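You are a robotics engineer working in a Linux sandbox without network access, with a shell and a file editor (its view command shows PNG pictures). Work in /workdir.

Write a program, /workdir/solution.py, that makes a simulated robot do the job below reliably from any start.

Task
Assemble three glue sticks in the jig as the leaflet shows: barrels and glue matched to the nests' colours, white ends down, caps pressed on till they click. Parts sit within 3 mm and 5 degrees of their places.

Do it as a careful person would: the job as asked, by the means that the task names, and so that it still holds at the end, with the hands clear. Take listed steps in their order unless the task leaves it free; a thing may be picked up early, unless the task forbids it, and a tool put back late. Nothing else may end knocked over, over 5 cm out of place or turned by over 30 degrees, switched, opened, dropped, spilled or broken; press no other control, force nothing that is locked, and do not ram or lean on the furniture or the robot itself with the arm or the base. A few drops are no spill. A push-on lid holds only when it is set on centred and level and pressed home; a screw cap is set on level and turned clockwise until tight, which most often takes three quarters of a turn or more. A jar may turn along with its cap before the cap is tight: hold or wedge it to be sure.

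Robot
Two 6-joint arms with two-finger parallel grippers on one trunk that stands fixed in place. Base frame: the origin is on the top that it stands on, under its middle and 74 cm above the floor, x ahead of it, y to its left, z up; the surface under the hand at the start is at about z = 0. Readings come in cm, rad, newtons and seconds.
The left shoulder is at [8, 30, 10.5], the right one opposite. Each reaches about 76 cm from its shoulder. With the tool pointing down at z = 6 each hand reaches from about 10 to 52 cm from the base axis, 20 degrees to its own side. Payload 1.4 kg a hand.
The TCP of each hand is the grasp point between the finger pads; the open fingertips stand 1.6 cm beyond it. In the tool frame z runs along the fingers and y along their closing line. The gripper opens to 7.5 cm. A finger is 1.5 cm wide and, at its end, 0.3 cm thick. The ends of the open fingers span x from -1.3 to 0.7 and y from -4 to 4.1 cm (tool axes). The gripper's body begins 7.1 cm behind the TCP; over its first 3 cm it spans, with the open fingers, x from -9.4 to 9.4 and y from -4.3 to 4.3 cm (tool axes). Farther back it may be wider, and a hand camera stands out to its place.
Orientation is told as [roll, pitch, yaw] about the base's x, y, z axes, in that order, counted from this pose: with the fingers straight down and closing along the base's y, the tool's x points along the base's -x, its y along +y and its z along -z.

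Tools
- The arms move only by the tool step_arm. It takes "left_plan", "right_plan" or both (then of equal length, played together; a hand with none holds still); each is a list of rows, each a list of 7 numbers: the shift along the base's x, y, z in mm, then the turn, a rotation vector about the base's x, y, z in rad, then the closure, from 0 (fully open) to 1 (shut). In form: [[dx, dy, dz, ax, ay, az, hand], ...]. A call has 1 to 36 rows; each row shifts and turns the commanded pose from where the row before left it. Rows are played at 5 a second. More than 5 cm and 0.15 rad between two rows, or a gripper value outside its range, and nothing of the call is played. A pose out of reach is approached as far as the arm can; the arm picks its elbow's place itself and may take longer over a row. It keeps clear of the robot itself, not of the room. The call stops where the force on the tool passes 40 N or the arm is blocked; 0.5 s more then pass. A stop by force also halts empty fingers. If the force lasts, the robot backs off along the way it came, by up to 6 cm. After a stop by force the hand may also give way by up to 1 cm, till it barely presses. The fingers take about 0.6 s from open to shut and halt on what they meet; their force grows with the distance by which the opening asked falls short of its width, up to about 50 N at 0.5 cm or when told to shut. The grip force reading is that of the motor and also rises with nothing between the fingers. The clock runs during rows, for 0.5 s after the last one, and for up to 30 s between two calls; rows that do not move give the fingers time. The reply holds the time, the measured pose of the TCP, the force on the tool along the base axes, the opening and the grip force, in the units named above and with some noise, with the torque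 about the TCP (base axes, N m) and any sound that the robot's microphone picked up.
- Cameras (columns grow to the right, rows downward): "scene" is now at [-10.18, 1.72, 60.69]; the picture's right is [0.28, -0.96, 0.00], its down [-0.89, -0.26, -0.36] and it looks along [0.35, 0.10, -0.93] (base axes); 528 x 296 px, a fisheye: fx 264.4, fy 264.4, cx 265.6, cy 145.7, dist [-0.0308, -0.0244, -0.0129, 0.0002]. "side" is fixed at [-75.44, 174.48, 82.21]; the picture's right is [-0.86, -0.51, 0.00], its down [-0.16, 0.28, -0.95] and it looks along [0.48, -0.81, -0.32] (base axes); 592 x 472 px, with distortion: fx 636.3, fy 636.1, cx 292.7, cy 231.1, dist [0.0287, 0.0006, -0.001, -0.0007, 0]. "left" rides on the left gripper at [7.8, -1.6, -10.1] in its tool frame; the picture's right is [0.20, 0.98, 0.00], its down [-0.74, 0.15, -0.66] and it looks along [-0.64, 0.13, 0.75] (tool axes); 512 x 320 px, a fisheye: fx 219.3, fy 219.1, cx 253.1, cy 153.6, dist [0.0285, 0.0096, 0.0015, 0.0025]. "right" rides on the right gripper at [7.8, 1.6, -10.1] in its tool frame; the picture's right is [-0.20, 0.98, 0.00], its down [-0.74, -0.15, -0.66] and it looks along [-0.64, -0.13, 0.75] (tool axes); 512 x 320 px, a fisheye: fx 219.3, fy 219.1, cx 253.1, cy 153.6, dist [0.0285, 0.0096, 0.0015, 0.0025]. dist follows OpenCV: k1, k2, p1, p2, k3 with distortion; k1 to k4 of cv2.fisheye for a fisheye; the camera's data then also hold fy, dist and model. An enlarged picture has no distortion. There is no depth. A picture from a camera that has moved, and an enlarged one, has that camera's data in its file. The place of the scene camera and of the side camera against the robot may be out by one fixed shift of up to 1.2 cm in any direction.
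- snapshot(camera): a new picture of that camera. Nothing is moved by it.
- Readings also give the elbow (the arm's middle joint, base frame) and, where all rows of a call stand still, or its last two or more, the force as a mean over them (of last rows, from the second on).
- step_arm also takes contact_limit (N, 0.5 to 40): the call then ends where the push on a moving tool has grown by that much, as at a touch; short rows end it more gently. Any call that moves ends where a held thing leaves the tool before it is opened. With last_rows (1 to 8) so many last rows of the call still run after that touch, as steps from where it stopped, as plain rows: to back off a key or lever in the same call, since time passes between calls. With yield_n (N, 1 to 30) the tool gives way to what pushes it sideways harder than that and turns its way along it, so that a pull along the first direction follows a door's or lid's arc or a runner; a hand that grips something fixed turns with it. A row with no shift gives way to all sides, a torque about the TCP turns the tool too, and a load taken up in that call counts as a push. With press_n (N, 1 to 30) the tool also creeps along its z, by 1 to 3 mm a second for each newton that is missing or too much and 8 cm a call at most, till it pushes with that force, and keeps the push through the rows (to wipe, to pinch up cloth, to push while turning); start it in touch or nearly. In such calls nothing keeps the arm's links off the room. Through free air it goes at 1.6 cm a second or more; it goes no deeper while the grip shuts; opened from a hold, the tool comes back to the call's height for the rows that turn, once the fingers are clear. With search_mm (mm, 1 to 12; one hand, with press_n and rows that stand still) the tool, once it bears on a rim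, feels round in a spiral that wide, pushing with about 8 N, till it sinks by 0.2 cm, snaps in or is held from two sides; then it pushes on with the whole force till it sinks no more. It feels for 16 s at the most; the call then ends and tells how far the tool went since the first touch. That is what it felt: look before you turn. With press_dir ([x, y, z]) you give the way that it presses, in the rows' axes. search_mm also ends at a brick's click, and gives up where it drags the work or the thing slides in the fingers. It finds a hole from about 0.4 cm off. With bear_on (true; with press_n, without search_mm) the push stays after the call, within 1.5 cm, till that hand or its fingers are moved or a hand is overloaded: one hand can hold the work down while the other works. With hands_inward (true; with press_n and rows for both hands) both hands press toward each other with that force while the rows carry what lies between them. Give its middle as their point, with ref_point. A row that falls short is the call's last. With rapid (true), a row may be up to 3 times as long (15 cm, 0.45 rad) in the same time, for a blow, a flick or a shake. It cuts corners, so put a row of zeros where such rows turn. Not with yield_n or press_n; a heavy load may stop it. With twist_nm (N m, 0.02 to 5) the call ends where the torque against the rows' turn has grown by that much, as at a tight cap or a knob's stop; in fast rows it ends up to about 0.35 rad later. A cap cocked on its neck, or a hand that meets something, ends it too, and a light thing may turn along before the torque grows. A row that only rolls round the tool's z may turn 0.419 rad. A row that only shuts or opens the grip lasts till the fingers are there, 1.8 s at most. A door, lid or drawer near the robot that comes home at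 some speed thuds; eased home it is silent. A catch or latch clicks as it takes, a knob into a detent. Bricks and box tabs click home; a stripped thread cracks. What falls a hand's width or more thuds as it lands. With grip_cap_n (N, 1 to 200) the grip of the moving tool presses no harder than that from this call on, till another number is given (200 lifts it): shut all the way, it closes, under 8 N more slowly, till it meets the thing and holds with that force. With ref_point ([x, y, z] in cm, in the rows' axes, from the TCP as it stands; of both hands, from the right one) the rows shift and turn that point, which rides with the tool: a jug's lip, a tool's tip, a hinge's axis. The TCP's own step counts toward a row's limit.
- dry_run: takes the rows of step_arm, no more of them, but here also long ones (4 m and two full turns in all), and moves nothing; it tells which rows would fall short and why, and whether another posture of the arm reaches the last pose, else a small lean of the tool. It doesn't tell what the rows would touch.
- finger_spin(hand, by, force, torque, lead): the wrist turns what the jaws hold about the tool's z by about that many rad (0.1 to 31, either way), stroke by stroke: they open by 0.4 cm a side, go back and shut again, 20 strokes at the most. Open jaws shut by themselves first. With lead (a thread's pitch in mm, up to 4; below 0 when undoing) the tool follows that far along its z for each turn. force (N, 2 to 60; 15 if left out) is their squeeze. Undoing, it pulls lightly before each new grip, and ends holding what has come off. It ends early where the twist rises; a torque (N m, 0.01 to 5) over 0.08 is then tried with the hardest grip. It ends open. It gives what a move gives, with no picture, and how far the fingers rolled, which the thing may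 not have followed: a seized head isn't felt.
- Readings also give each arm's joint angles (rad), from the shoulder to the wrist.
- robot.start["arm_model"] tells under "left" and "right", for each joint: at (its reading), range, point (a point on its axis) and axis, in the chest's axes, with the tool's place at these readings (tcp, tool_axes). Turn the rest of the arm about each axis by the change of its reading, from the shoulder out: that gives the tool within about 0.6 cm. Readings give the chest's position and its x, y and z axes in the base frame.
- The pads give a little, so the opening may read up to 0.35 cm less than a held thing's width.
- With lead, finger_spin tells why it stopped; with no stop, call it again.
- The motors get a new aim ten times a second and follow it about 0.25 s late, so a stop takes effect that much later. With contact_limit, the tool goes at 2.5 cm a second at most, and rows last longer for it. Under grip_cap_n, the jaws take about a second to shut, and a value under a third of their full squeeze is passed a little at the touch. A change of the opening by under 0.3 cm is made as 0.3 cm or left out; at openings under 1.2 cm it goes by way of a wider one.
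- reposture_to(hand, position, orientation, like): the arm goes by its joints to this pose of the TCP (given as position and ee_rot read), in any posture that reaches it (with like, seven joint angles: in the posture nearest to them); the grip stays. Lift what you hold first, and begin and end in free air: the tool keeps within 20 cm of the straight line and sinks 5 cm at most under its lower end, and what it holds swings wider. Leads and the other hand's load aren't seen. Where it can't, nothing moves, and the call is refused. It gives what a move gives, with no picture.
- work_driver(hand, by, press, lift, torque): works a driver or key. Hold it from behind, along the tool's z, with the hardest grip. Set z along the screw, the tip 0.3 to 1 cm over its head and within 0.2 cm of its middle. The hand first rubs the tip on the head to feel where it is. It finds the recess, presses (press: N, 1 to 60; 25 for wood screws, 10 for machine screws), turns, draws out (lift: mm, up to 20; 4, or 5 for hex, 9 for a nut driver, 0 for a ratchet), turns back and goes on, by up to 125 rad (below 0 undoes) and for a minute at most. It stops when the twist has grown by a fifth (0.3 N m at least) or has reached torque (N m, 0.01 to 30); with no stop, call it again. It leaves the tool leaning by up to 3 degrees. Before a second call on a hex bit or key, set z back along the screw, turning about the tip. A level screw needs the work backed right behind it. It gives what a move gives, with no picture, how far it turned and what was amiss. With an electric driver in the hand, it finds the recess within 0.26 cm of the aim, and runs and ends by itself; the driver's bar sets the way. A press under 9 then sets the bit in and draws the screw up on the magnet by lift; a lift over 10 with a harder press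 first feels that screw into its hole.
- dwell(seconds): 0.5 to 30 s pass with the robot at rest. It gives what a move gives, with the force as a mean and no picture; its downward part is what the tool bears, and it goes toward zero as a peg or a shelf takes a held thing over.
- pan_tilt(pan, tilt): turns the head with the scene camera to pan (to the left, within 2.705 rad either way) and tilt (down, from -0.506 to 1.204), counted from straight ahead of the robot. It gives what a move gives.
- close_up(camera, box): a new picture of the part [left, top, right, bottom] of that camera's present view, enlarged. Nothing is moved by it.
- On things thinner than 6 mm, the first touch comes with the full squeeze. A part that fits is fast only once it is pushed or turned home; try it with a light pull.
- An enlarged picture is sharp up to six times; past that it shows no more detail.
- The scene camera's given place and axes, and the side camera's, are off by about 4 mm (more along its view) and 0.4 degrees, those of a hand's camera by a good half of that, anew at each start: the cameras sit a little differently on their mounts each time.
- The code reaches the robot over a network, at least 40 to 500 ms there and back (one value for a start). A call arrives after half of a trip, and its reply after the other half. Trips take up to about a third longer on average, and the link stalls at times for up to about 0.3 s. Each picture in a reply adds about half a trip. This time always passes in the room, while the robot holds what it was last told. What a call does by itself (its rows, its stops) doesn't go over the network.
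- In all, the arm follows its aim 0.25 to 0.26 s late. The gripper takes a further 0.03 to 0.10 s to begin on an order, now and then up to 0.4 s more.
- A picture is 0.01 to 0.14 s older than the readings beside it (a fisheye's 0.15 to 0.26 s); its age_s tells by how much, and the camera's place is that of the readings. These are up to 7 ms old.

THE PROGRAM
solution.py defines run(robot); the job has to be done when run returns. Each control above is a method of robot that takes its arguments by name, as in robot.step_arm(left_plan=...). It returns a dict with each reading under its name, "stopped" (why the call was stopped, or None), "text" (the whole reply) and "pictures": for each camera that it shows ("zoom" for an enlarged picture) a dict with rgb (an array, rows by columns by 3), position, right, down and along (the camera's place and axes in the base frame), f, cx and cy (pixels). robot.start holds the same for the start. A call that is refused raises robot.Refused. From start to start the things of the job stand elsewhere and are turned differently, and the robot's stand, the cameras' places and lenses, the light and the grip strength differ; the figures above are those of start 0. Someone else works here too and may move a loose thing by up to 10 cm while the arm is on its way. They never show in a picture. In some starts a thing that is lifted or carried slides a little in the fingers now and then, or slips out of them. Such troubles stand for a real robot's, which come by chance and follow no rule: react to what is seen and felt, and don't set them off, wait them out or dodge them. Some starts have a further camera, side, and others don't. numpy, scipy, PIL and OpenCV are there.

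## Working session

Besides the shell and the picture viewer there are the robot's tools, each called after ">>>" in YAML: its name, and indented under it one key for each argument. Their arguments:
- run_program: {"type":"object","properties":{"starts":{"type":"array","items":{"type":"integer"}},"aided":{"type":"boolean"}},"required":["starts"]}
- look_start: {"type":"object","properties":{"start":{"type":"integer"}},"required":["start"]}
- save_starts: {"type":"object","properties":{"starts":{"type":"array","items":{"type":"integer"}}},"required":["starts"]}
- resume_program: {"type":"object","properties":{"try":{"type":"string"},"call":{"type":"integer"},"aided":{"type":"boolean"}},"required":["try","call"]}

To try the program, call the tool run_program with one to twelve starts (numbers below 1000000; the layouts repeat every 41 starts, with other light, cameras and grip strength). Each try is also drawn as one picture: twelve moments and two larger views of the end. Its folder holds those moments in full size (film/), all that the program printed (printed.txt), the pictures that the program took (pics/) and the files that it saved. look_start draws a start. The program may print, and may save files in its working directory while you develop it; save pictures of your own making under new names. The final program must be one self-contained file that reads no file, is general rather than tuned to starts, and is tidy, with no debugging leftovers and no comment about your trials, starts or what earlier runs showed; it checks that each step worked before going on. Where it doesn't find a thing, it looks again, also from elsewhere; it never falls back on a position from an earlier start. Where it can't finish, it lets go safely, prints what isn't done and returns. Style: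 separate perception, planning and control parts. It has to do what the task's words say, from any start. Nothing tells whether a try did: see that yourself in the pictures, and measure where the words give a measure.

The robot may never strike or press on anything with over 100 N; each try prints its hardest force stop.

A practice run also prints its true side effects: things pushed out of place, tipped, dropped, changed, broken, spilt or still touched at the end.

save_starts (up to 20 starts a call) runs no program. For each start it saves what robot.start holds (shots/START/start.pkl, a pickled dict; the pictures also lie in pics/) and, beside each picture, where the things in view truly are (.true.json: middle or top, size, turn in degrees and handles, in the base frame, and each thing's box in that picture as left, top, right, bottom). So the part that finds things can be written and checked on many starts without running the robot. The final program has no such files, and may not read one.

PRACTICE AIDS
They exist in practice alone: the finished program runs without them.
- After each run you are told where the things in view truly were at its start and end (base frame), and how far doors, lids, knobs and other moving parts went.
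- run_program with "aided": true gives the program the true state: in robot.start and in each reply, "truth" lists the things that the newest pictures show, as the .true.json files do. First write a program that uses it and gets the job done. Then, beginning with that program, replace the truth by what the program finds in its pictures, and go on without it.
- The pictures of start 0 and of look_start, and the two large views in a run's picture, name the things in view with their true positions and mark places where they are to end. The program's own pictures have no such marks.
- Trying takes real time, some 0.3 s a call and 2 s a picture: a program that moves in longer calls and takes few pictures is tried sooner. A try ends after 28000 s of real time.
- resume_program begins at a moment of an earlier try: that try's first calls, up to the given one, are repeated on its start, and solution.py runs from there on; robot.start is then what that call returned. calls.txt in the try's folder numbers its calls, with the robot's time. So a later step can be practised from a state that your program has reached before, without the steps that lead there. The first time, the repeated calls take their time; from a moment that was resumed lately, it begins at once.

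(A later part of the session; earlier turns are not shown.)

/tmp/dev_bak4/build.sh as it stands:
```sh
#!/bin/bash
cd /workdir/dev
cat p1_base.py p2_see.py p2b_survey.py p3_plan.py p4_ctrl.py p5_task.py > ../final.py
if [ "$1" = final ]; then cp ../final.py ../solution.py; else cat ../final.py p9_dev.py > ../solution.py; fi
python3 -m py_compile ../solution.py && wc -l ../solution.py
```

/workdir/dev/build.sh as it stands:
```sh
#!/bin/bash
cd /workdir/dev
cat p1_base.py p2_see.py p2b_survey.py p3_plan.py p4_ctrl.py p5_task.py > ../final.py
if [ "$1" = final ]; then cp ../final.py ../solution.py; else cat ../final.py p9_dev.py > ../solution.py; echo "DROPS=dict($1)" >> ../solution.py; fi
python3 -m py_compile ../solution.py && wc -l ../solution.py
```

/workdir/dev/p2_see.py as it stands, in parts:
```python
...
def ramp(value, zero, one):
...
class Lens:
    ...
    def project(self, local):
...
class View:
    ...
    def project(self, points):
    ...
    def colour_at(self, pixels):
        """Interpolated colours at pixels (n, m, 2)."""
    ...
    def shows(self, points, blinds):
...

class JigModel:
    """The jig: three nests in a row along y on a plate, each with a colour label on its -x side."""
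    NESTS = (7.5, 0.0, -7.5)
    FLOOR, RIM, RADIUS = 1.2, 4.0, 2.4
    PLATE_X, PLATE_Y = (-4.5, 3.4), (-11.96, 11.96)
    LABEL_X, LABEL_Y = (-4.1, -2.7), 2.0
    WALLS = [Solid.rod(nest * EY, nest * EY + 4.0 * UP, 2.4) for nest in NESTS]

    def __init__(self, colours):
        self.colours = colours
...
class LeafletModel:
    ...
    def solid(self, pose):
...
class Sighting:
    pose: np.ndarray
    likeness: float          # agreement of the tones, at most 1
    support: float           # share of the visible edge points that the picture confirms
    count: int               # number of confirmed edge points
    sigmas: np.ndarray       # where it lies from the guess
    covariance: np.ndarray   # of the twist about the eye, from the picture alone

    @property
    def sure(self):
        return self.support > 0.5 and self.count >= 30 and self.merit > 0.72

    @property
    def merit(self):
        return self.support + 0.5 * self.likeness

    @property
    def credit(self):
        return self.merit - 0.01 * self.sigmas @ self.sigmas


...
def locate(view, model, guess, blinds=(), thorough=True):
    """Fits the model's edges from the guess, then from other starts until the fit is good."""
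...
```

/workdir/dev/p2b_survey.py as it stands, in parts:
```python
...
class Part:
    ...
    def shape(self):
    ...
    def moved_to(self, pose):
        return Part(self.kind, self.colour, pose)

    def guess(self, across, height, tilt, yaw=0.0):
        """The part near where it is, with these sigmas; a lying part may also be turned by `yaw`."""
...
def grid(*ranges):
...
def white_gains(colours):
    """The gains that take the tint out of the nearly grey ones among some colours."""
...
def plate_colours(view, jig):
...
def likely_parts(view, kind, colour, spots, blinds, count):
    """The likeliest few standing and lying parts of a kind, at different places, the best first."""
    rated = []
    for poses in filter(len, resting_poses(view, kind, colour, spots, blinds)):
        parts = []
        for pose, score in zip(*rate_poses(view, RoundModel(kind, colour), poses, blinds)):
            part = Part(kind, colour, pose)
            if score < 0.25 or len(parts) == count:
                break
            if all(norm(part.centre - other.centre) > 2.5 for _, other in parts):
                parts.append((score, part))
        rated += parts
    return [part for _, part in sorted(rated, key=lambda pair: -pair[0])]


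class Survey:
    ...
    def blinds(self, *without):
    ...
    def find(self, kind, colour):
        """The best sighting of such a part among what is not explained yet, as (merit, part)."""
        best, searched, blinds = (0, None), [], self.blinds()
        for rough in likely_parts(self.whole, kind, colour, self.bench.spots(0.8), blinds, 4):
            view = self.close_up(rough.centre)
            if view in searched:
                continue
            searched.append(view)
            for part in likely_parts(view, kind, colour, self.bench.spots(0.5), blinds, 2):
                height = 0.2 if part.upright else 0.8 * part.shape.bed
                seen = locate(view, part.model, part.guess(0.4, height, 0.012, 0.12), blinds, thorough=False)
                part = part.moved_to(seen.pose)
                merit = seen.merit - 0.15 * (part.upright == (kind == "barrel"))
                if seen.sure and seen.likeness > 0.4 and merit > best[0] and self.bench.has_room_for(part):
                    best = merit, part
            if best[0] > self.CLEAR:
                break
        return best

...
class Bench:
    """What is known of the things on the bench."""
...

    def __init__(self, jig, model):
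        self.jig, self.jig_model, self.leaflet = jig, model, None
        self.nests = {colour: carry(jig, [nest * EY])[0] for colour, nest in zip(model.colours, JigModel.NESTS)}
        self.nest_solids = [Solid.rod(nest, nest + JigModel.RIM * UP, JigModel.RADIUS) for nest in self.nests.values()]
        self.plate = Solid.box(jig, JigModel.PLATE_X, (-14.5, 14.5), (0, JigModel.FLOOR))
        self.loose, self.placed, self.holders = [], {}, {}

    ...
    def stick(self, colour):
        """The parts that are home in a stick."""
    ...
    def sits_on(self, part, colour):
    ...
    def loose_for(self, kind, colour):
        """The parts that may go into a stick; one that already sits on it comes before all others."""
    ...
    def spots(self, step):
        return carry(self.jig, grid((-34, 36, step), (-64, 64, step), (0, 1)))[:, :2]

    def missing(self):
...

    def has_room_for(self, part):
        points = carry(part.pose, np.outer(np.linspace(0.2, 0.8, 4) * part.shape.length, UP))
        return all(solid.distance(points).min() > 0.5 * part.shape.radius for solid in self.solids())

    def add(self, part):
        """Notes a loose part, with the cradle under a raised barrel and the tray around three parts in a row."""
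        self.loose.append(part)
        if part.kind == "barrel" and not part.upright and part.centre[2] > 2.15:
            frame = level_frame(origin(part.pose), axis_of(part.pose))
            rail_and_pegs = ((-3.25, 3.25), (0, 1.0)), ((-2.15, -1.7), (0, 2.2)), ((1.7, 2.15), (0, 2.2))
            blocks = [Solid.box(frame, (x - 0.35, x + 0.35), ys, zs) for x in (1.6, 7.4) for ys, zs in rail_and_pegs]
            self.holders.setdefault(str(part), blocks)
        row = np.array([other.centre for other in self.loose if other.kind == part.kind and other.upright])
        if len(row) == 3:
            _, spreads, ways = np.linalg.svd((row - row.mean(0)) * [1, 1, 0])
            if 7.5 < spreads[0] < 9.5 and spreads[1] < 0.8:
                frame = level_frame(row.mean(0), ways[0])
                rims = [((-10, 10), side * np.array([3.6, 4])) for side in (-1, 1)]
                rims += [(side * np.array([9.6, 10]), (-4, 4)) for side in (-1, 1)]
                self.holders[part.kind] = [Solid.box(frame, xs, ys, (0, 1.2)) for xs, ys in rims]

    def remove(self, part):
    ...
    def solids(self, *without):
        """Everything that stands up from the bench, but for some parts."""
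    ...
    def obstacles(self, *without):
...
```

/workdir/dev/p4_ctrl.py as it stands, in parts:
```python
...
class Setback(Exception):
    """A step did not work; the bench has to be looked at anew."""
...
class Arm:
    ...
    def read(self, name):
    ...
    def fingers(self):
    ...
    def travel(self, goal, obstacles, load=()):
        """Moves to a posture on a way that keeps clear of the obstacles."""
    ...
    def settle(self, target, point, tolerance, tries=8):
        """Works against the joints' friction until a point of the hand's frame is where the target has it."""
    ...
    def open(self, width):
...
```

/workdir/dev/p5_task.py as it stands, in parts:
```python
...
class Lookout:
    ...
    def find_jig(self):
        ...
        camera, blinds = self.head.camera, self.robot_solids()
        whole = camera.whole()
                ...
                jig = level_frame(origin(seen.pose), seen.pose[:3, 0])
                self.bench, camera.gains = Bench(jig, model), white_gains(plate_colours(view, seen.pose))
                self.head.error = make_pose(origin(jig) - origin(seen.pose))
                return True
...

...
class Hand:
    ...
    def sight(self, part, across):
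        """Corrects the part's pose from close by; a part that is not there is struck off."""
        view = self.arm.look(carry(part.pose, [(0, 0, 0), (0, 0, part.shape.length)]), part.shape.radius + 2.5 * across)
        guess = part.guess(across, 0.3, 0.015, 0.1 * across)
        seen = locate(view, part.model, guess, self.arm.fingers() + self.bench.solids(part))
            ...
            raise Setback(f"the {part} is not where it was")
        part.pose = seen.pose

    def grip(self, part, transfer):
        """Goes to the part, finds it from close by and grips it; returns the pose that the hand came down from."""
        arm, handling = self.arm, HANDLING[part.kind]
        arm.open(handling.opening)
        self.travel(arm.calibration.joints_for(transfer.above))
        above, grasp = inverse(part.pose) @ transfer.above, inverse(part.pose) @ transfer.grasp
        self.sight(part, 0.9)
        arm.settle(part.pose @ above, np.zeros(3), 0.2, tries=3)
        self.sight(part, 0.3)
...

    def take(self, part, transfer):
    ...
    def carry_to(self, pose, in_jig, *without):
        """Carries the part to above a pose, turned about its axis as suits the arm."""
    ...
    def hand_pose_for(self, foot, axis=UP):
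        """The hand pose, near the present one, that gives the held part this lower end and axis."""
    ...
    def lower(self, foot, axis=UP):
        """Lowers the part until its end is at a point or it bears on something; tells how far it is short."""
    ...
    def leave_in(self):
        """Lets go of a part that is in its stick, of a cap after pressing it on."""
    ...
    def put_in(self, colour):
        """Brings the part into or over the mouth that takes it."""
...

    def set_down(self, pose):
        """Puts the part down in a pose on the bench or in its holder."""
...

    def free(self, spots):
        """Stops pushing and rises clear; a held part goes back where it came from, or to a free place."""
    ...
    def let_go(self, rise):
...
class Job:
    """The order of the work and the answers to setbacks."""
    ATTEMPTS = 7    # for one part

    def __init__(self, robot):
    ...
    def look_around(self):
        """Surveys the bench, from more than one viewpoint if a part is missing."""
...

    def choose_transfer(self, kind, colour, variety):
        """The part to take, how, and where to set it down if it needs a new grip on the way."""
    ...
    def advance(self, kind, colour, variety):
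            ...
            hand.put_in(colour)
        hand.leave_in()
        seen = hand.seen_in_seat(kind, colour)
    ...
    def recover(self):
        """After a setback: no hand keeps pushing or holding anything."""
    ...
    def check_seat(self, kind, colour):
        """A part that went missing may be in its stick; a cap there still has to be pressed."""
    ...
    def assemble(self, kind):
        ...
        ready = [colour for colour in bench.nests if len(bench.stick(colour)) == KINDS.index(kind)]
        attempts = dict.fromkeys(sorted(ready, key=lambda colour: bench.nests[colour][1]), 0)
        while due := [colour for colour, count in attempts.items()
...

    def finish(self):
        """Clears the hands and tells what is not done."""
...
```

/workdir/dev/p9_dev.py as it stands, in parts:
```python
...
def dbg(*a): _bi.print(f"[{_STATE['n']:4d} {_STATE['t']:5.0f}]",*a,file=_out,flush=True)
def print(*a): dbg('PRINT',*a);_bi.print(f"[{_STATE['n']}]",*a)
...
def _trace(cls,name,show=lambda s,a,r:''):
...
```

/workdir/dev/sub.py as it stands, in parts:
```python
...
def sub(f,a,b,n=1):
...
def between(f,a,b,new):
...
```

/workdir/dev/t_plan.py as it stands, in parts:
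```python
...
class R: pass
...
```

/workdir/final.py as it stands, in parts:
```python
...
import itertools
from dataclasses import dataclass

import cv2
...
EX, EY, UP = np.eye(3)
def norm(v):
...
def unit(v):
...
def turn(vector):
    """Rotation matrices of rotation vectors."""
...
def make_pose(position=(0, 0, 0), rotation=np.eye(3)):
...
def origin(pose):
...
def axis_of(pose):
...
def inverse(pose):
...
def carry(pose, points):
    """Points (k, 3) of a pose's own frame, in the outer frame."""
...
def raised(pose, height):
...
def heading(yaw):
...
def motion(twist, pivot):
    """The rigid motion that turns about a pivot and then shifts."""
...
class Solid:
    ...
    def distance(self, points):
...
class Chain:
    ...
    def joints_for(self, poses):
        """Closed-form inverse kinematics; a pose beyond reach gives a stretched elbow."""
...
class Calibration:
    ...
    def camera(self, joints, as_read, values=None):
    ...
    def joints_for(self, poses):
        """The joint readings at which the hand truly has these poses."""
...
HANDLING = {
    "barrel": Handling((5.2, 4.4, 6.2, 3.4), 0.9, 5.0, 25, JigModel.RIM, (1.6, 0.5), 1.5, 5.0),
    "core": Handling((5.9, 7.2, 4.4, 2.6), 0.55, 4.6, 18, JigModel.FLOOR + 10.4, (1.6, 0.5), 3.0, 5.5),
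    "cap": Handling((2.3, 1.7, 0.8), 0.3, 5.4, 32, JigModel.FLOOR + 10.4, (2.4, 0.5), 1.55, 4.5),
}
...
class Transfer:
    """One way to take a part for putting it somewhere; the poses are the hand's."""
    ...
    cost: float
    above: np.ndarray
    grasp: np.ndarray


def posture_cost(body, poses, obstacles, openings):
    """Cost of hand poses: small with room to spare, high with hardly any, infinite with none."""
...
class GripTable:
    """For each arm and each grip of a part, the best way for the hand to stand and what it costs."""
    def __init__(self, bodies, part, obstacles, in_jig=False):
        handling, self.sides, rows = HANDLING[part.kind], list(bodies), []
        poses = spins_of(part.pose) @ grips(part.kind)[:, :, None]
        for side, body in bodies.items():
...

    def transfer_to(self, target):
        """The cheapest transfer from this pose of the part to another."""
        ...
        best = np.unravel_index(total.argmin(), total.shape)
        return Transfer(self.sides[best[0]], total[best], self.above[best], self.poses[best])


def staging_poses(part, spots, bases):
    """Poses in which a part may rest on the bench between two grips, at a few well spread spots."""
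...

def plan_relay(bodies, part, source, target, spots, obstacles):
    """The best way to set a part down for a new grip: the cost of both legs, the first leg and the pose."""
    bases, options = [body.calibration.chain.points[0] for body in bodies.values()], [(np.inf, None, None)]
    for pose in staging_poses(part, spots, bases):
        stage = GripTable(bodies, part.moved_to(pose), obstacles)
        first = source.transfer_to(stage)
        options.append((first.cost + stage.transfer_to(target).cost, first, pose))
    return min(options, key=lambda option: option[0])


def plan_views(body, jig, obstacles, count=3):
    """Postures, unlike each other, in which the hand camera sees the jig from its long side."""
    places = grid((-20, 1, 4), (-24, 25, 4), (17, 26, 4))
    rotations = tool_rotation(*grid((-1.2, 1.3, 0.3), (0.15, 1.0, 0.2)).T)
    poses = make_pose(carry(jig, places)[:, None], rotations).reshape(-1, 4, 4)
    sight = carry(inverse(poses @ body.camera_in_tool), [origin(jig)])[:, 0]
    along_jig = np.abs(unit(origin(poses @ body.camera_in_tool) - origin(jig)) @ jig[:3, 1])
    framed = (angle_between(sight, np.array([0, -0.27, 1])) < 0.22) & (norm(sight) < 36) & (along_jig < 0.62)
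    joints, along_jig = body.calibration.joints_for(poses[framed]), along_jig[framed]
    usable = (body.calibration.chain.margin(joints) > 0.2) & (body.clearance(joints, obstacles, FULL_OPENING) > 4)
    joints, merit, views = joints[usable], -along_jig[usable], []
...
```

```bash
cd /workdir; cat dev/p9_dev.py; cat dev/t_open.py; cat dev/t_fall.py; cat dev/sum.py
```

```text
# ---------------- development wrapper (not part of the final program) ----------------
import pickle as _pk, builtins as _bi, traceback as _tb, sys as _sys
np.set_printoptions(precision=2,suppress=True,linewidth=220)
_out=open('out.txt','w');_LOG=dict(calls=[],fits=[]);_STATE=dict(n=0,t=0.0,truth=None,pic=None)
def dbg(*a): _bi.print(f"[{_STATE['n']:4d} {_STATE['t']:5.0f}]",*a,file=_out,flush=True)
def print(*a): dbg('PRINT',*a);_bi.print(f"[{_STATE['n']}]",*a)
_STD=('clock','left_','right_','chest','head pan')
class _Rec:
    def __init__(s,robot): s._r=robot;s.start=robot.start;s.Refused=robot.Refused
    def __getattr__(s,name):
        f=getattr(s._r,name)
        def call(**kw):
            drop=name=='step_arm' and _STATE.pop('drop',None)
            if drop:
                key=[k for k in kw if k.endswith('_plan')][0];rows=kw[key];k=int(len(rows)*_RNG.uniform(0.15,0.95))
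                kw[key]=[row[:6]+[0.25 if i>=k else row[6]] for i,row in enumerate(rows[:k+3])];dbg('DROP',drop,'at row',k,'of',len(rows))
            r=f(**kw)
            if drop: r=dict(r,stopped='dropped on purpose')
            _STATE['n']+=1;_STATE['t']=r.get('clock',_STATE['t'])
            if r.get('truth'): _STATE['truth']=r['truth']
            pics={k:{a:b for a,b in v.items() if a!='rgb'} for k,v in r.get('pictures',{}).items()}
            if pics: _STATE['k']=_STATE.get('k',-1)+1;_STATE['pic']=(_STATE['n'],_STATE['k'],list(pics.values())[0])
            _LOG['calls'].append((_STATE['n'],name,kw,{k:v for k,v in r.items() if k not in('pictures','arm_model')},pics))
            ex=[l for l in r['text'].split('\n') if not l.startswith(_STD) and 'joints allow' not in l and l.strip()]
            if ex and not pics: dbg('   >>',name,' | '.join(ex)[:400])
            return r
        return call
_View_init=View.__init__
def _vi(s,picture,pose,gains): _View_init(s,picture,pose,gains);s.pic=_STATE['pic'];s.gains=gains;s.truth=_STATE['truth']
View.__init__=_vi
_RM_init=RoundModel.__init__
def _ri(s,kind,colour): _RM_init(s,kind,colour);s.key=(kind,colour)
RoundModel.__init__=_ri
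def _true_part(truth,kind,colour,near):
    c=[t for t in truth or [] if t['name'].endswith(kind.split()[-1]) and (colour is None or t['name'].startswith(colour))]
    return min(c,key=lambda t:norm(np.array(t['centre'])-near)) if c else None
_locate=locate
def locate(view,model,guess,blinds=(),thorough=True):
    S=_locate(view,model,guess,blinds,thorough);key=getattr(model,'key',None) or ('jig',model.colours);who=_sys._getframe(1).f_code.co_name
    _LOG['fits'].append(dict(who=who,pic=view.pic,pose=view.pose,gains=view.gains,key=key,guess=(guess.pose,guess.pivot,guess.spread),
        blinds=[(b.normals.astype('f4'),b.offsets.astype('f4')) for b in blinds_near(view,model,guess,blinds)],result=vars(S),truth=view.truth,t=_STATE['t']))
    tw=twist_between(guess.pose,S.pose);extra=''
    if key[0]=='jig' and who=='find_jig': _STATE['J']=S.pose
    if key[0]!='jig':
        c=origin(S.pose)+model.shape.length/2*axis_of(S.pose);t=_true_part(view.truth,*key,c)
        extra=f' centre {c} tilt {np.degrees(angle_between(axis_of(S.pose),UP)):.1f}'
        if t: extra+=f" true {t['centre']} {t['tilt']}"
    if who!='find' or S.merit>0.95: dbg(f"  {'ok ' if S.sure else 'NO '}{who} {key[0]} {key[1] if key[0]!='jig' else ''} like {S.likeness:.2f} sup {S.support:.2f} n {S.count} d {tw[:3]} {np.degrees(norm(tw[3:])):.1f}deg{extra}")
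    return S
def _trace(cls,name,show=lambda s,a,r:''):
    f=getattr(cls,name)
    def g(s,*a,**k):
        try: r=f(s,*a,**k)
        except Setback as e: dbg(f'{name} raised',e);raise
        dbg(name,show(s,a,r));return r
    setattr(cls,name,g)
_trace(Lookout,'find_jig',lambda s,a,r:(r,s.bench and origin(s.bench.jig),s.bench and round(s.bench.jig[1,0],4),s.bench and s.bench.jig_model.colours,s.head.camera.gains,origin(s.head.error)))
_trace(Lookout,'survey',lambda s,a,r:(f'leaflet {None if s.bench.leaflet is None else np.r_[origin(s.bench.leaflet)[:2],np.degrees(s.bench.leaflet[1,0])]} spots {len(s.staging)} '+'; '.join(f'{p} {p.centre.round(1)}' for p in s.bench.loose)))
_trace(Hand,'calibrate',lambda s,a,r:(np.degrees(s.arm.calibration.values[:6]),s.arm.camera.gains))
_trace(Hand,'take',lambda s,a,r:f'{s.arm.side} {a[0]} cost {a[1].cost:.1f} w {s.arm.width} gamma {np.degrees(angle_between(-axis_of(s.in_tool),UP)):.0f} in_tool {origin(s.in_tool)}')
_trace(Hand,'line_up',lambda s,a,r:f'off {origin(s.held().pose)-s.mouth(a[0])} tilt {np.degrees(angle_between(axis_of(s.held().pose),UP)):.1f} shift {s.shift} in_tool {origin(s.in_tool)}')
_trace(Hand,'lower',lambda s,a,r:f'{s.part.kind} {"set down" if a[0][2]<1.5 else "insert"} short {r:.2f} off {origin(s.held().pose)-a[0]} F {s.arm.read("force")}')
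_trace(Hand,'rock',lambda s,a,r:f'foot {origin(s.held().pose)}')
_trace(Hand,'press',lambda s,a,r:f'{r} foot {origin(s.held().pose)-s.shift} Fmax {max(c[3][s.arm.side+"_force"][2] for c in _LOG["calls"][-18:] if c[1]=="step_arm")} F {s.arm.read("force")}')
_trace(Hand,'set_down',lambda s,a,r:f'{origin(a[0])} {axis_of(a[0])}')
_trace(Bench,'place',lambda s,a,r:f'{a[0]} {a[1]}')
_trace(Job,'check_seat',lambda s,a,r:f'{a[0]} {a[1]}')
_trace(Job,'choose_transfer',lambda s,a,r:f'{r[0]} {r[0].centre} {r[1].side} cost {r[1].cost:.1f} stage {None if r[2] is None else (origin(r[2]),axis_of(r[2]))}')
_settle=Arm.settle
def _st(s,target,point,*a,**k):
    n=_STATE['n'];_settle(s,target,point,*a,**k);dbg('    settle',_STATE['n']-n,'calls, off mm',10*(carry(s.pose,[point])-carry(target,[point]))[0],f'{np.degrees(norm(s.miss(target)[3:])):.1f}deg')
Arm.settle=_st
_travel=Hand.travel
def _tv(s,joints):
    if s.part and DROPS.get(s.part.kind) and _sys._getframe(2).f_code.co_name=='put_in':
        mark=(s.part.kind,len(s.bench.placed))
        if mark not in _STATE: _STATE[mark]=1;DROPS[s.part.kind]-=1;_STATE['drop']=str(s.part)
    try: _travel(s,joints)
    finally: _STATE.pop('drop',None)
Hand.travel=_tv
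_run=run
def run(robot):
    global _RNG;_RNG=np.random.default_rng(int(abs(sum(robot.start['left_position']))*1e4))
    _LOG['start']={k:v for k,v in robot.start.items() if k!='pictures'};_LOG['start']['pictures']={k:{a:(b if a!='rgb' else np.zeros(np.shape(b)[:2]+(0,))) for a,b in v.items()} for k,v in robot.start['pictures'].items()}
    try: _run(_Rec(robot))
    except Exception:
        dbg(_tb.format_exc());_bi.print(_tb.format_exc()[-900:])
    finally: _pk.dump(_LOG,open('log.pkl','wb'))
exec(open('/workdir/dev/show.py').read().split("if __name__")[0])
def feat(v,pose,bl):
    tw=unit(v.eye-carry(pose,[(0,0,1.45)])[0])@axis_of(pose);lv=2.9 if tw>0 else 0
    c=abs(unit(v.eye-carry(pose,[(0,0,lv)])[0])@axis_of(pose))*np.sign((v.eye-carry(pose,[(0,0,lv)])[0])@axis_of(pose))*np.sign(tw)
    ring=heading(np.arange(24)*np.pi/12);g=lambda rs:v.colour_at(v.project(carry(pose,np.vstack([r*ring+lv*UP for r in rs]))).reshape(len(rs),24,2)).mean(-1)
    d=g((0.3,0.6,0.9,1.15,1.35));rim=g((1.6,1.66,1.72)).max(0);inner=g((1.3,1.4)).min(0)
    return tw>0,c,np.percentile(d,10)/np.percentile(d,90),np.median(inner/rim),np.median(d)
rows=[]
for run in sorted(glob.glob('/workdir/runs/01[5-9]*')+glob.glob('/workdir/runs/02*')):
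    if not os.path.exists(run+'/log.pkl'): continue
    L=pickle.load(open(run+'/log.pkl','rb'));cnt={}
    for f in L['fits']:
        S=Sighting(**f['result'])
        if f['key'][0]=='cap' and f['who'] in('sight','find') and S.sure and f['truth']:
            c=carry(S.pose,[(0,0,1.45)])[0];t=min([t for t in f['truth'] if t['name'].endswith('cap')] or [dict(centre=[0,0,99],tilt=0)],key=lambda t:norm(np.array(t['centre'])-c))
            up=abs(axis_of(S.pose)[2])>.9
            if norm(np.array(t['centre'])-c)>2.5 or up!=(abs(t['tilt']-90)>60): continue
            lab='closed' if t['tilt']<20 else 'open' if t['tilt']>160 else 'lying'
            v,m,g,bl=rebuild(run,f);rows.append((f['who'],lab,run[-11:],f['pic'][0],*feat(v,S.pose,bl)))
for who in('sight','find'):
    for lab in('closed','open','lying'):
        r=[x for x in rows if x[:2]==(who,lab)]
        if not r: continue
        a=np.array([x[5:] for x in r]);print(who,lab,len(r),'min',a.min(0),'p10',np.percentile(a,10,0),'max',a.max(0))
        if lab=='lying' or lab=='open' and who=='sight':
            for x in r[:14]: print('    ',x[2:5],np.array(x[5:]))
exec(open('/workdir/dev/t_plan.py').read().split("if __name__")[0])
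kind=sys.argv[1];rng=np.random.default_rng(int(sys.argv[2]))
for trial in range(int(sys.argv[3])):
    i=rng.integers(41);job,bench,yj=world(i);t0=time.time()
    for k in KINDS[:KINDS.index(kind)]:
        for col in HUES:
            for p in bench.loose_for(k,col)[:1]: bench.remove(p)
            bench.place(k,col)
    c=[p for p in bench.loose if p.kind==kind]
    if not c: continue
    p=c[rng.integers(len(c))];bench.remove(p);sh=p.shape;col=p.colour or 'purple'
    others=[o for o in bench.loose if o.kind==kind]
    while 1:
        ax=heading(np.array(rng.uniform(0,6.28)))
        if kind=='core': ax=unit(ax+0.1*UP);q=p.moved_to(axial_pose(origin(p.pose)*[1,1,0]+rng.uniform(0,2)*ax+1.55*UP,ax))
        elif kind=='cap':
            ctr=p.centre*[1,1,0]+np.r_[rng.uniform(-1.5,1.5,2),0]
            q=p.moved_to(axial_pose(ctr+2.2*UP-1.45*ax,ax) if trial%2 else axial_pose(ctr+3.3*UP,-UP))
        else: q=p.moved_to(axial_pose(np.r_[rng.uniform(14,40),yj+rng.uniform(-10,40),1.65]-5.2*ax,ax))
        pts=carry(q.pose,np.outer(np.linspace(0,sh.length,8),UP))
        if min(s.distance(pts).min() for s in bench.solids()+[bench.plate])>sh.radius: break
    if kind=='cap':
        for o in others: bench.remove(o);bench.holders[str(id(o))]=[o.solid]
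    bench.loose.append(q);_,o=show(job,kind,col)
    print(i,kind,q.centre,axis_of(q.pose),o,round(time.time()-t0),flush=True)
import sys,glob,re
for g in sys.argv[1:]:
  for run in sorted(glob.glob('/workdir/runs/'+g+'*')):
    L=open(run+'/out.txt').read().split('\n');L=[l for l in L if l.strip()]
    cnt=lambda p:sum(bool(re.search(p,l)) for l in L)
    print('==',run.split('/')[-1],L[-1][:13],'relay',cnt(r'\] set_down \['),'rock',cnt(r'\] rock'),'lineups',cnt(r'\] line_up off'),'NO',cnt(r'  NO (?!find )'),
      'snapF',[re.search(r'Fmax ([\d.-]+)',l).group(1) for l in L if '] press' in l],'costs',[re.search(r'cost ([\d.]+)',l).group(1) for l in L if 'choose_transfer' in l and 'cost' in l])
    for l in L:
        if 'PRINT' in l or ('>>' in l and 'snap' not in l) or 'Traceback' in l or 'Error' in l or re.search(r'  NO (?!find )',l): print('   ',l[:170])
```

```bash
cd /workdir; cp -r dev /tmp/dev_bak5; cat dev/sub.py; cat dev/t_plan.py; cat dev/show.py | head -50; python3 dev/sum.py 015 016 | cut -c1-200 | grep '=='
```

```text
def _path(f): return '/workdir/dev/'+f+('' if f.endswith('.py') else '.py')
def sub(f,a,b,n=1):
    f=_path(f);s=open(f).read();assert s.count(a)>=1,('missing',f,a);assert n==0 or s.count(a)==n,('count',s.count(a),f,a);open(f,'w').write(s.replace(a,b))
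def between(f,a,b,new):
    f=_path(f);s=open(f).read();i=s.index(a);j=s.index(b,i+1) if b else len(s);open(f,'w').write(s[:i]+new+s[j:])
exec(open('/workdir/dev/devlib.py').read());exec(load_parts('p1_base','p2_see','p2b_survey','p3_plan','p4_ctrl','p5_task'))
np.set_printoptions(precision=1,suppress=True,linewidth=200)
class R: pass
def world(i):
    r=R();r.start=s=pickle.load(open(f'/workdir/shots/{i}/start.pkl','rb'));T=truth(i);job=Job(r)
    yj=[t for t in T if t['name']=='blue stick barrel'][0]['centre'][1]-29
    bench=job.lookout.bench=Bench(make_pose([28,yj,0]),JigModel(('yellow','purple','blue')))
    lf=[t for t in T if t['name']=='leaflet'];lf=lf[0] if lf else dict(centre=[50,yj,0],yaw=-90)
    yaw=np.radians(lf['yaw']+90);bench.leaflet=make_pose(np.array([*lf['centre'][:2],0])-9.65*heading(yaw),turn(yaw*UP))
    for t in T:
        k=t['name'].split()[-1];c=np.array(t['centre'])
        if k in SHAPES:
            ax=EX if k=='barrel' else UP
            bench.add(Part(k,t['name'].split()[0] if k!='cap' else None,axial_pose(c-SHAPES[k].length/2*ax,ax)))
    L,Rr=job.arms.values();job.hands={'left':Hand(L,Rr,bench),'right':Hand(Rr,L,bench)}
    for a in job.arms.values():
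        j=np.array(s[a.side+'_joint angles'],float);j[a.chain.used]=a.posture(Arm.REARED);a.reading=dict(s,**{a.side+'_joint angles':j})
    spots=carry(bench.jig,grid((-16,13,4),(-36,45,4),(0,1)));rack=Solid.box(bench.jig,(-5,6),(18,40),(0,1))
    d=np.min([o.distance(spots+.2*UP) for o in [rack]+bench.obstacles()+[a.body.mount for a in job.arms.values()]],0);job.lookout.staging=spots[d>6.5]
    return job,bench,yj
def show(job,k,col):
    t=time.time()
    try: p,tr,st=job.choose_transfer(k,col,0)
    except Setback: return None,' NONE'
    ip=inverse(p.pose)@tr.grasp;g=np.degrees(angle_between(axis_of(ip),-UP));o=f' {tr.side[0]}{tr.cost:3.1f},h{ip[2,3]:.0f},{g:2.0f}'
    if st is not None:
        bench=job.bench;bench.remove(p);q=p.moved_to(st);bench.loose.append(q);others=[x for x in bench.loose if x.kind=='cap' and x is not q and k=='cap']
        for x in others: bench.remove(x)
        p,o2=show(job,k,col);o+='R'+o2[1:];bench.loose+=others
    return p,o
if __name__=='__main__':
  for i in map(int,sys.argv[1:]):
    job,bench,yj=world(i);out=f'{i:2d} yj{yj:4.0f}';t0=time.time()
    for k in KINDS:
        for col in ('yellow','purple','blue'):
            if not bench.loose_for(k,col): out+=' unseen';bench.place(k,col);continue
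            p,o=show(job,k,col);out+=o
            bench.remove(p or bench.loose_for(k,col)[0]);bench.place(k,col)
        out+=' |'
    print(out,round(time.time()-t0),flush=True)
# python3 dev/show.py RUNGLOB [filter-expr] [size] [cols] [refit]
exec(open('/workdir/dev/devlib.py').read());exec(load_parts('p1_base','p2_see','p2b_survey','p3_plan'))
np.set_printoptions(precision=2,suppress=True,linewidth=200)
_S=Sighting
def Sighting(*a,**k):
    if k: k.pop('surprise',0);k.setdefault('sigmas',np.zeros(1))
    return _S(*a,**k)
def load_run(g):
    run=sorted(glob.glob('/workdir/runs/'+g+'*'))[-1];return run,pickle.load(open(run+'/log.pkl','rb'))
def pic_files(run):
    num=lambda p:int(os.path.basename(p).split('_')[0])
    return sorted([p for p in glob.glob(run+'/pics/*.png') if num(p)>0],key=num)
def rebuild(run,f):
    n,k,meta=f['pic'];pic=dict(meta,rgb=cv2.imread(pic_files(run)[k])[:,:,::-1].copy())
    v=View(pic,f['pose'],f['gains']);m=JigModel(f['key'][1]) if f['key'][0]=='jig' else RoundModel(*f['key'])
    g=Guess(f['guess'][0],[],[],f['guess'][1]);g.spread=f['guess'][2];bl=[]
    for nn,oo in f['blinds']:
        b=Solid.__new__(Solid);b.normals,b.offsets=nn,oo;bl.append(b)
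    return v,m,g,bl
if __name__=='__main__':
    run,L=load_run(sys.argv[1]);flt=sys.argv[2] if len(sys.argv)>2 else 'True';size=int(sys.argv[3]) if len(sys.argv)>3 else 320;cols=int(sys.argv[4]) if len(sys.argv)>4 else 1600//size
    ims=[]
    for f in L['fits']:
        S=Sighting(**f['result']);n=f['pic'][0];who=f['who'];kind,colour=f['key'];sure=S.sure
        if not eval(flt): continue
        v,m,g,bl=rebuild(run,f)
        if len(sys.argv)>5: S=locate(v,m,g,bl)
        ims.append(overlay(v,[(m,S.pose,(0,0,255) if S.sure else (255,0,255))],bl,size,f"{n} {who} {kind}\nl{S.likeness:.2f} s{S.support:.2f} n{S.count}"))
    print(len(ims));sheet(ims[:30],min(cols,len(ims)))
== 015_start24 [ 492   734]  relay 4 rock 2 lineups 9 NO 3 snapF ['14.1', '22.6', '23.1'] costs ['1.4', '1.7', '3.8', '1.1', '2.2', '1.4', '1.8', '0.0', '0.1', '0.1', '0.7', '1.0', '1.3']
== 015_start34 [ 524   680]  relay 1 rock 0 lineups 9 NO 5 snapF ['13.7', '27.9', '24.5'] costs ['3.2', '2.9', '3.8', '3.8', '4.2', '4.6', '2.7', '4.0', '0.2', '0.1', '0.1', '13.6', '0.7', '0.8', '0.7
== 015_start5 [ 525   859]  relay 3 rock 3 lineups 10 NO 3 snapF ['14.8', '20.7', '20.0'] costs ['1.7', '1.2', '3.0', '1.6', '1.4', '2.0', '2.6', '0.2', '0.2', '0.3', '0.1', '0.7', '0.7', '1.1']
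== 015_start9 [ 585   989]  relay 2 rock 1 lineups 9 NO 7 snapF ['22.3', '18.0', '25.6'] costs ['1.5', '1.2', '2.6', '1.5', '2.7', '1.6', '4.4', '5.0', '6.0', '0.3', '0.2', '0.8', '0.1', '0.7', '0.7',
== 016_start12 [ 321   568]  relay 1 rock 0 lineups 6 NO 6 snapF ['14.1', '24.1'] costs ['1.5', '0.1', '0.8', '4.2', '1.5', '13.7', '1.3', '0.9', '3.4', '0.1', '0.1', '0.9', '0.9']
== 016_start20 [ 423   493]  relay 0 rock 1 lineups 9 NO 0 snapF ['17.6', '13.0', '25.1'] costs ['3.5', '3.2', '4.4', '0.2', '0.2', '0.1', '0.7', '0.8', '0.6']
== 016_start29 [ 488   781]  relay 3 rock 0 lineups 9 NO 1 snapF ['15.3', '11.4', '18.6'] costs ['1.4', '1.1', '1.5', '1.1', '1.4', '1.1', '0.1', '0.1', '0.1', '0.7', '0.8', '0.7']
== 016_start31 [ 429   716]  relay 1 rock 1 lineups 9 NO 0 snapF ['20.0', '18.3', '20.0', '23.9'] costs ['2.8', '3.2', '1.3', '1.8', '0.1', '0.1', '0.1', '0.8', '1.0', '1.3']
== 016_start39 [ 437   585]  relay 1 rock 0 lineups 9 NO 6 snapF ['23.7', '13.9', '18.0'] costs ['3.4', '3.0', '4.2', '0.1', '0.1', '0.1', '0.1', '0.7', '0.7', '0.7']
== 016_start8 [ 564   761]  relay 3 rock 2 lineups 11 NO 9 snapF ['16.9', '16.6', '16.7'] costs ['3.0', '2.4', '3.6', '2.3', '2.0', '2.8', '0.1', '1.2', '0.0', '0.2', '0.7', '0.7', '0.9']
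```

```bash
cd /workdir; cat > /tmp/ed.py <<'EOF'
exec(open('/workdir/dev/sub.py').read())
sub('p1_base','from dataclasses import dataclass\n','from dataclasses import dataclass, replace\n')
sub('p2_see','''class JigModel:
    """The jig''','''def cap_end_is_open(view, face, blinds):
    """Whether the end of a cap at this pose shows the shaded hollow or the even top; None if it is not clear."""
    radii = np.array([0.3, 0.6, 0.9, 1.15, 1.3, 1.4, 1.6, 1.66, 1.72])
    points = carry(face, np.multiply.outer(radii, heading(np.arange(24) * np.pi / 12)))
    if abs(unit(view.eye - origin(face)) @ axis_of(face)) < 0.3 or view.shows(points, blinds).mean() < 0.9:
        return None
    grey = view.colour_at(view.project(points)).mean(-1) + 1e-3
    evenness = np.divide(*np.percentile(grey[:5], (10, 90)))
    inside_to_rim = np.median(grey[4:6].min(0) / grey[6:].max(0))
    flatness = (evenness + inside_to_rim) / 2
    return None if 0.48 < flatness < 0.58 else bool(flatness <= 0.48)


class JigModel:
    """The jig''')
sub('p2b_survey','''    pose: np.ndarray

    def __str__''','''    pose: np.ndarray
    ends_known: bool = True

    def __str__''')
sub('p2b_survey','''        return Part(self.kind, self.colour, pose)

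''','''        return replace(self, pose=pose)

    def tipped(self, angle):
        """The lying part with one end raised."""
        tipping = motion(np.r_[self.shape.length / 2 * abs(np.sin(angle)) * UP, angle * self.pose[:3, 1]], self.centre)
        return self.moved_to(tipping @ self.pose)

    def read_ends(self, view, blinds):
        """A cap has the same outline either way round: turns the pose round if the end in view demands it."""
        if self.kind == "cap":
            reverse = self.pose @ make_pose(self.shape.length * UP, turn(np.pi * EY))
            near, far = sorted((self.pose, reverse), key=lambda end: norm(origin(end) - view.eye))
            is_open = cap_end_is_open(view, near, blinds)
            if is_open is not None:
                self.pose, self.ends_known = near if is_open else far, True

''')
sub('p2b_survey','''            part = Part(kind, colour, pose)
''','''            part = Part(kind, colour, pose, ends_known=kind != "cap")
''')
between('p2b_survey','''                part = part.moved_to(seen.pose)
                merit =''','''            if best[0] > self.CLEAR''','''                part.pose = seen.pose
                merit = seen.merit - 0.15 * (part.upright == (kind == "barrel")) - 0.12 * bench.misses_near(part)
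                if seen.sure and seen.likeness > 0.4 and merit > best[0] and part.is_clear_of(blinds):
                    part.read_ends(view, blinds)
                    best = merit, part
''')
sub('p2b_survey','''        best, searched, blinds = (0, None), [], self.blinds()
        for rough in likely_parts(self.whole, kind, colour, self.bench.spots(0.8), blinds, 4):''','''        bench, blinds, best, searched = self.bench, self.blinds(), (0, None), []
        for rough in likely_parts(self.whole, kind, colour, bench.spots(0.8), blinds, 5):''')
sub('p2b_survey','likely_parts(view, kind, colour, self.bench.spots(0.5), blinds, 2)','likely_parts(view, kind, colour, bench.spots(0.5), blinds, 2)')
between('p2b_survey','    def has_room_for','    def add(self, part)','''    def misses_near(self, part):
        """How often a hand has looked for such a part at this place in vain."""
        return sum(other.key == part.key and norm(other.centre - part.centre) < 1.2 for other in self.not_found)

''')
sub('p2b_survey','''    def tipped(self, angle):''','''    def is_clear_of(self, solids):
        points = carry(self.pose, np.outer(np.linspace(0.2, 0.8, 4) * self.shape.length, UP))
        return all(solid.distance(points).min() > 0.5 * self.shape.radius for solid in solids)

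    def tipped(self, angle):''')
sub('p2b_survey','''    def __init__(self, jig, model):
        self.jig, self.jig_model, self.leaflet = jig, model, None
''','''    REACH = 56    # from an arm's base

    def __init__(self, jig, model, arm_bases):
        self.jig, self.jig_model, self.arm_bases, self.leaflet = jig, model, np.array(arm_bases), None
''')
sub('p2b_survey','''5.5)

    REACH''','''5.5)
    REACH''')
sub('p2b_survey','self.loose, self.placed, self.holders = [], {}, {}','self.loose, self.not_found, self.placed, self.holders = [], [], {}, {}')
sub('p2b_survey','''        return carry(self.jig, grid((-34, 36, step), (-64, 64, step), (0, 1)))[:, :2]
''','''        """Places on the bench that an arm may reach."""
        spots = grid((-8, 64, step), (-76, 76, step))
        return spots[norm(spots[:, None] - self.arm_bases[:, :2]).min(1) < self.REACH]
''')
between('p3_plan','    def transfer_to','def staging_poses','''    def cheapest(self, further_cost):
        total = self.cost + further_cost
        best = np.unravel_index(total.argmin(), total.shape)
        return Transfer(self.sides[best[0]], total[best], self.above[best], self.poses[best])

    def transfer_to(self, target):
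        """The cheapest transfer from this pose of the part to another."""
        return self.cheapest(target.cost)

    def end_view(self):
        """The approach on which a hand's camera gets a good look at one end of the part."""
        eyes = origin(self.above @ self.cameras[:, None, None])
        return self.cheapest(30 * ramp(np.abs(unit(eyes - self.part.centre) @ axis_of(self.part.pose)), 0.7, 0.3))


''')
sub('p3_plan','''        handling, self.sides, rows = HANDLING[part.kind], list(bodies), []
''','''        handling, self.part, self.sides, rows = HANDLING[part.kind], part, list(bodies), []
        self.cameras = np.array([body.camera_in_tool for body in bodies.values()])
''')
between('p3_plan','def plan_relay','def plan_views','''def plan_relay(bodies, part, source, target, spots, obstacles):
    """The best way to set a part down for a new grip, as the cost of both legs and the first leg.

    A cap may be let go a little tipped, which helps to turn it over.
    """
    bases, best = [body.calibration.chain.points[0] for body in bodies.values()], (np.inf, None)
    for pose in staging_poses(part, spots, bases):
        resting = part.moved_to(pose)
        stage = GripTable(bodies, resting, obstacles)
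        onward = stage.transfer_to(target).cost
        for tip in (0, 0.25, -0.25) if part.kind == "cap" and not resting.upright else (0,):
            further = onward + 4 * abs(tip)
            if further < best[0]:
                first = source.transfer_to(GripTable(bodies, resting.tipped(tip), obstacles) if tip else stage)
                if first.cost + further < best[0]:
                    best = first.cost + further, replace(first, stage=pose, tip=tip)
    return best


''')
sub('p3_plan','''    above: np.ndarray
    grasp: np.ndarray
''','''    above: np.ndarray
    grasp: np.ndarray
    stage: np.ndarray = None    # where the part is set down if it needs a new grip on its way
    tip: float = 0.0            # how far it is tipped then
''')
sub('p5_task','''                self.bench, camera.gains = Bench(jig, model), white_gains(plate_colours(view, seen.pose))
''','''                self.bench = Bench(jig, model, [arm.chain.points[0] for arm in self.arms.values()])
                camera.gains = white_gains(plate_colours(view, seen.pose))
''')
between('p5_task','''        guess = part.guess(across, 0.3''','    def grip(self','''        blinds, axis = self.arm.fingers() + self.bench.solids(part), axis_of(part.pose)
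        seen = locate(view, part.model, part.guess(across, 0.3, 0.015, 0.1 * across), blinds)
        if not seen.sure or norm(part.moved_to(seen.pose).centre - part.centre) > 2.6:
            self.bench.remove(part)
            self.bench.not_found.append(part)
            raise Setback(f"the {part} is not where it was")
        part.pose = seen.pose
        part.read_ends(view, blinds)
        if axis_of(part.pose) @ axis < 0:
            raise Setback(f"the {part} is the other way round")

    def approach(self, part, transfer):
        self.arm.open(HANDLING[part.kind].opening)
        self.travel(self.arm.calibration.joints_for(transfer.above))
        self.sight(part, 0.9)

''')
sub('p5_task','''        arm.open(handling.opening)
        self.travel(arm.calibration.joints_for(transfer.above))
        above, grasp = inverse(part.pose) @ transfer.above, inverse(part.pose) @ transfer.grasp
        self.sight(part, 0.9)
''','''        above, grasp = inverse(part.pose) @ transfer.above, inverse(part.pose) @ transfer.grasp
        self.approach(part, transfer)
''')
between('p5_task','    def set_down','    def free(self','''    def set_down(self, pose, tip=0.0):
        """Puts the part down in a pose on the bench or in its holder."""
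        resting = self.part.moved_to(pose)
        release = resting.tipped(tip).pose
        self.carry_to(release, False)
        foot, axis = origin(release), axis_of(release)
        self.arm.settle(self.hand_pose_for(foot + 0.9 * UP, axis), np.zeros(3), 0.15, tries=4)
        self.lower(foot - 1.2 * UP, axis)
        self.bench.loose.append(resting)
        self.let_go(4)

''')
between('p5_task','    def choose_transfer','        hand.leave_in()','''    def grip_table(self, part, *without, in_jig=False):
        bodies = {side: arm.body for side, arm in self.arms.items()}
        return GripTable(bodies, part, {side: hand.obstacles(*without) for side, hand in self.hands.items()}, in_jig)

    def inspect(self, part):
        """Has a hand look along a cap that has not shown which of its ends is open."""
        part.ends_known, transfer = True, self.grip_table(part, part).end_view()
        if np.isfinite(transfer.cost):
            self.hands[transfer.side].approach(part, transfer)

    def choose_transfer(self, kind, colour, variety):
        """The part to take and how; `variety` brings in other ways than the seemingly best."""
        bench, handling = self.bench, HANDLING[kind]
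        sources = [self.grip_table(part, part) for part in bench.loose_for(kind, colour)]
        if not sources:
            raise Setback(f"no {kind} is found for the {colour} stick")
        inside = sources[0].part.moved_to(make_pose(bench.nests[colour] + (handling.mouth - handling.depth) * UP))
        target = self.grip_table(inside, *(bench.stick(colour) if kind == "cap" else ()), in_jig=True)
        for source in sources:
            source.cost += variety * (self.random.random(source.cost.shape) + self.random.random())
        source = min(sources, key=lambda source: source.transfer_to(target).cost)
        transfer = source.transfer_to(target)
        if transfer.cost > 4.5:
            cost, first = plan_relay(source, target, self.lookout.staging)
            transfer = first if cost + 1.5 < transfer.cost else transfer
        if not np.isfinite(transfer.cost):
            raise Setback(f"no hand can bring the {source.part} to the jig")
        return source.part, transfer

    def advance(self, kind, colour, variety):
        """One step towards bringing a part home: a look at it, a move for a new grip, or putting it in."""
        for part in self.bench.loose_for(kind, colour):
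            if not part.ends_known:
                return self.inspect(part)
        part, transfer = self.choose_transfer(kind, colour, variety)
        hand = self.hands[transfer.side]
        hand.shift = np.zeros(3)
        if kind == "cap" and self.bench.sits_on(part, colour):
            hand.grip(part, transfer)
        else:
            hand.take(part, transfer)
            if transfer.stage is not None:
                return hand.set_down(transfer.stage, transfer.tip)
            hand.put_in(colour)
''')
sub('p3_plan','''        handling, self.part, self.sides, rows = HANDLING[part.kind], part, list(bodies), []
        self.cameras = np.array([body.camera_in_tool for body in bodies.values()])
''','''        self.bodies, self.part, self.obstacles = bodies, part, obstacles
        handling, rows = HANDLING[part.kind], []
''')
sub('p3_plan','Transfer(self.sides[best[0]]','Transfer(list(self.bodies)[best[0]]')
sub('p3_plan','''        eyes = origin(self.above @ self.cameras[:, None, None])
''','''        eyes = origin(self.above @ np.array([body.camera_in_tool for body in self.bodies.values()])[:, None, None])
''')
sub('p3_plan','def plan_relay(bodies, part, source, target, spots, obstacles):','def plan_relay(source, target, spots):')
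sub('p3_plan','''    bases, best = [body.calibration.chain.points[0] for body in bodies.values()], (np.inf, None)
    for pose in staging_poses(part, spots, bases):
''','''    bodies, part, obstacles, best = source.bodies, source.part, source.obstacles, (np.inf, None)
    for pose in staging_poses(part, spots, [body.calibration.chain.points[0] for body in bodies.values()]):
''')
between('p5_task','        attempts = dict.fromkeys','    def finish','''        setbacks = dict.fromkeys(sorted(ready, key=lambda colour: bench.nests[colour][1]), 0)
        for _ in range(self.STEPS):
            due = [colour for colour in setbacks if setbacks[colour] < self.SETBACKS and (kind, colour) not in bench.placed]
            if not due:
                break
            colour = min(due, key=lambda colour: (setbacks[colour] // 3, not bench.loose_for(kind, colour)))
            try:
                self.look_around()
                self.advance(kind, colour, 0.7 * max(setbacks[colour] - 1, 0))
            except (Setback, self.robot.Refused) as setback:
                print(f"Setback: {setback}")
                setbacks[colour] += 1
                self.recover()
                with contextlib.suppress(Setback, self.robot.Refused):
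                    self.check_seat(kind, colour)

''')
sub('p5_task','    ATTEMPTS = 7    # for one part\n','    SETBACKS = 7    # borne with one part\n    STEPS = 32      # for the three parts of a kind\n')
sub('p9_dev','''stage {None if r[2] is None else (origin(r[2]),axis_of(r[2]))}')''','''stage {None if r[1].stage is None else (origin(r[1].stage),axis_of(r[1].stage),r[1].tip)}')
_trace(Job,'inspect',lambda s,a,r:f'{a[0].centre} axis {axis_of(a[0].pose)}')
_ceo=cap_end_is_open
def cap_end_is_open(view,face,blinds):
    r=_ceo(view,face,blinds);dbg('    end open?',r,origin(face),f'cos {abs(unit(view.eye-origin(face))@axis_of(face)):.2f}');return r''')
sub('t_plan',"JigModel(('yellow','purple','blue')))","JigModel(('yellow','purple','blue')),[a.chain.points[0] for a in job.arms.values()])")
sub('t_plan','try: p,tr,st=job.choose_transfer(k,col,0)','try: p,tr=job.choose_transfer(k,col,0);st=tr.stage')
sub('t_plan',"o+='R'+o2[1:]","o+=f'R({tr.tip})'+o2[1:]")
EOF
python3 /tmp/ed.py && dev/build.sh "cap=3" && time python3 dev/t_fall.py cap 1 12
```

```text
2010 ../solution.py
19 cap [33.  -8.9  1.9] [-0. -0. -1.]  r3.5,h1,130R(0.25)r1.8,h2,60 17
10 cap [37.  -3.3  2.2] [-0.9  0.5  0. ]  l6.0,h2,65 19
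26 cap [ 49.3 -16.8   1.9] [-0. -0. -1.]  r2.6,h1,135R(0.25)r2.1,h2,60 26
33 cap [31.4 -5.4  2.2] [ 0.2 -1.   0. ]  r5.2,h2,70 10
40 cap [ 31.1 -17.6   1.9] [-0. -0. -1.]  l2.1,h1,135R(0.25)l2.6,h2,70 9
0 cap [ 31.8 -37.6   2.2] [-0.2  1.   0. ]  r5.8,h1,65 9
30 cap [ 38.1 -23.4   1.9] [-0. -0. -1.]  l2.5,h1,135R(0.25)l2.6,h2,70 16
29 cap [ 34.1 -48.5   2.2] [ 1.  -0.2  0. ]  r3.8,h2,80 1
17 cap [ 31.8 -30.3   1.9] [-0. -0. -1.]  r4.0,h1,130R(0.25)r2.2,h2,60 24
17 cap [ 30.3 -27.    2.2] [-1.  -0.2  0. ]  NONE 24
18 cap [ 32.6 -25.6   1.9] [-0. -0. -1.]  l2.2,h1,130R(0.25)l2.6,h2,70 10
14 cap [ 32.1 -27.    2.2] [-1.  -0.1  0. ]  r4.1,h2,55 1
real	2m46.946s
user	3m16.267s
sys	0m0.808s
```

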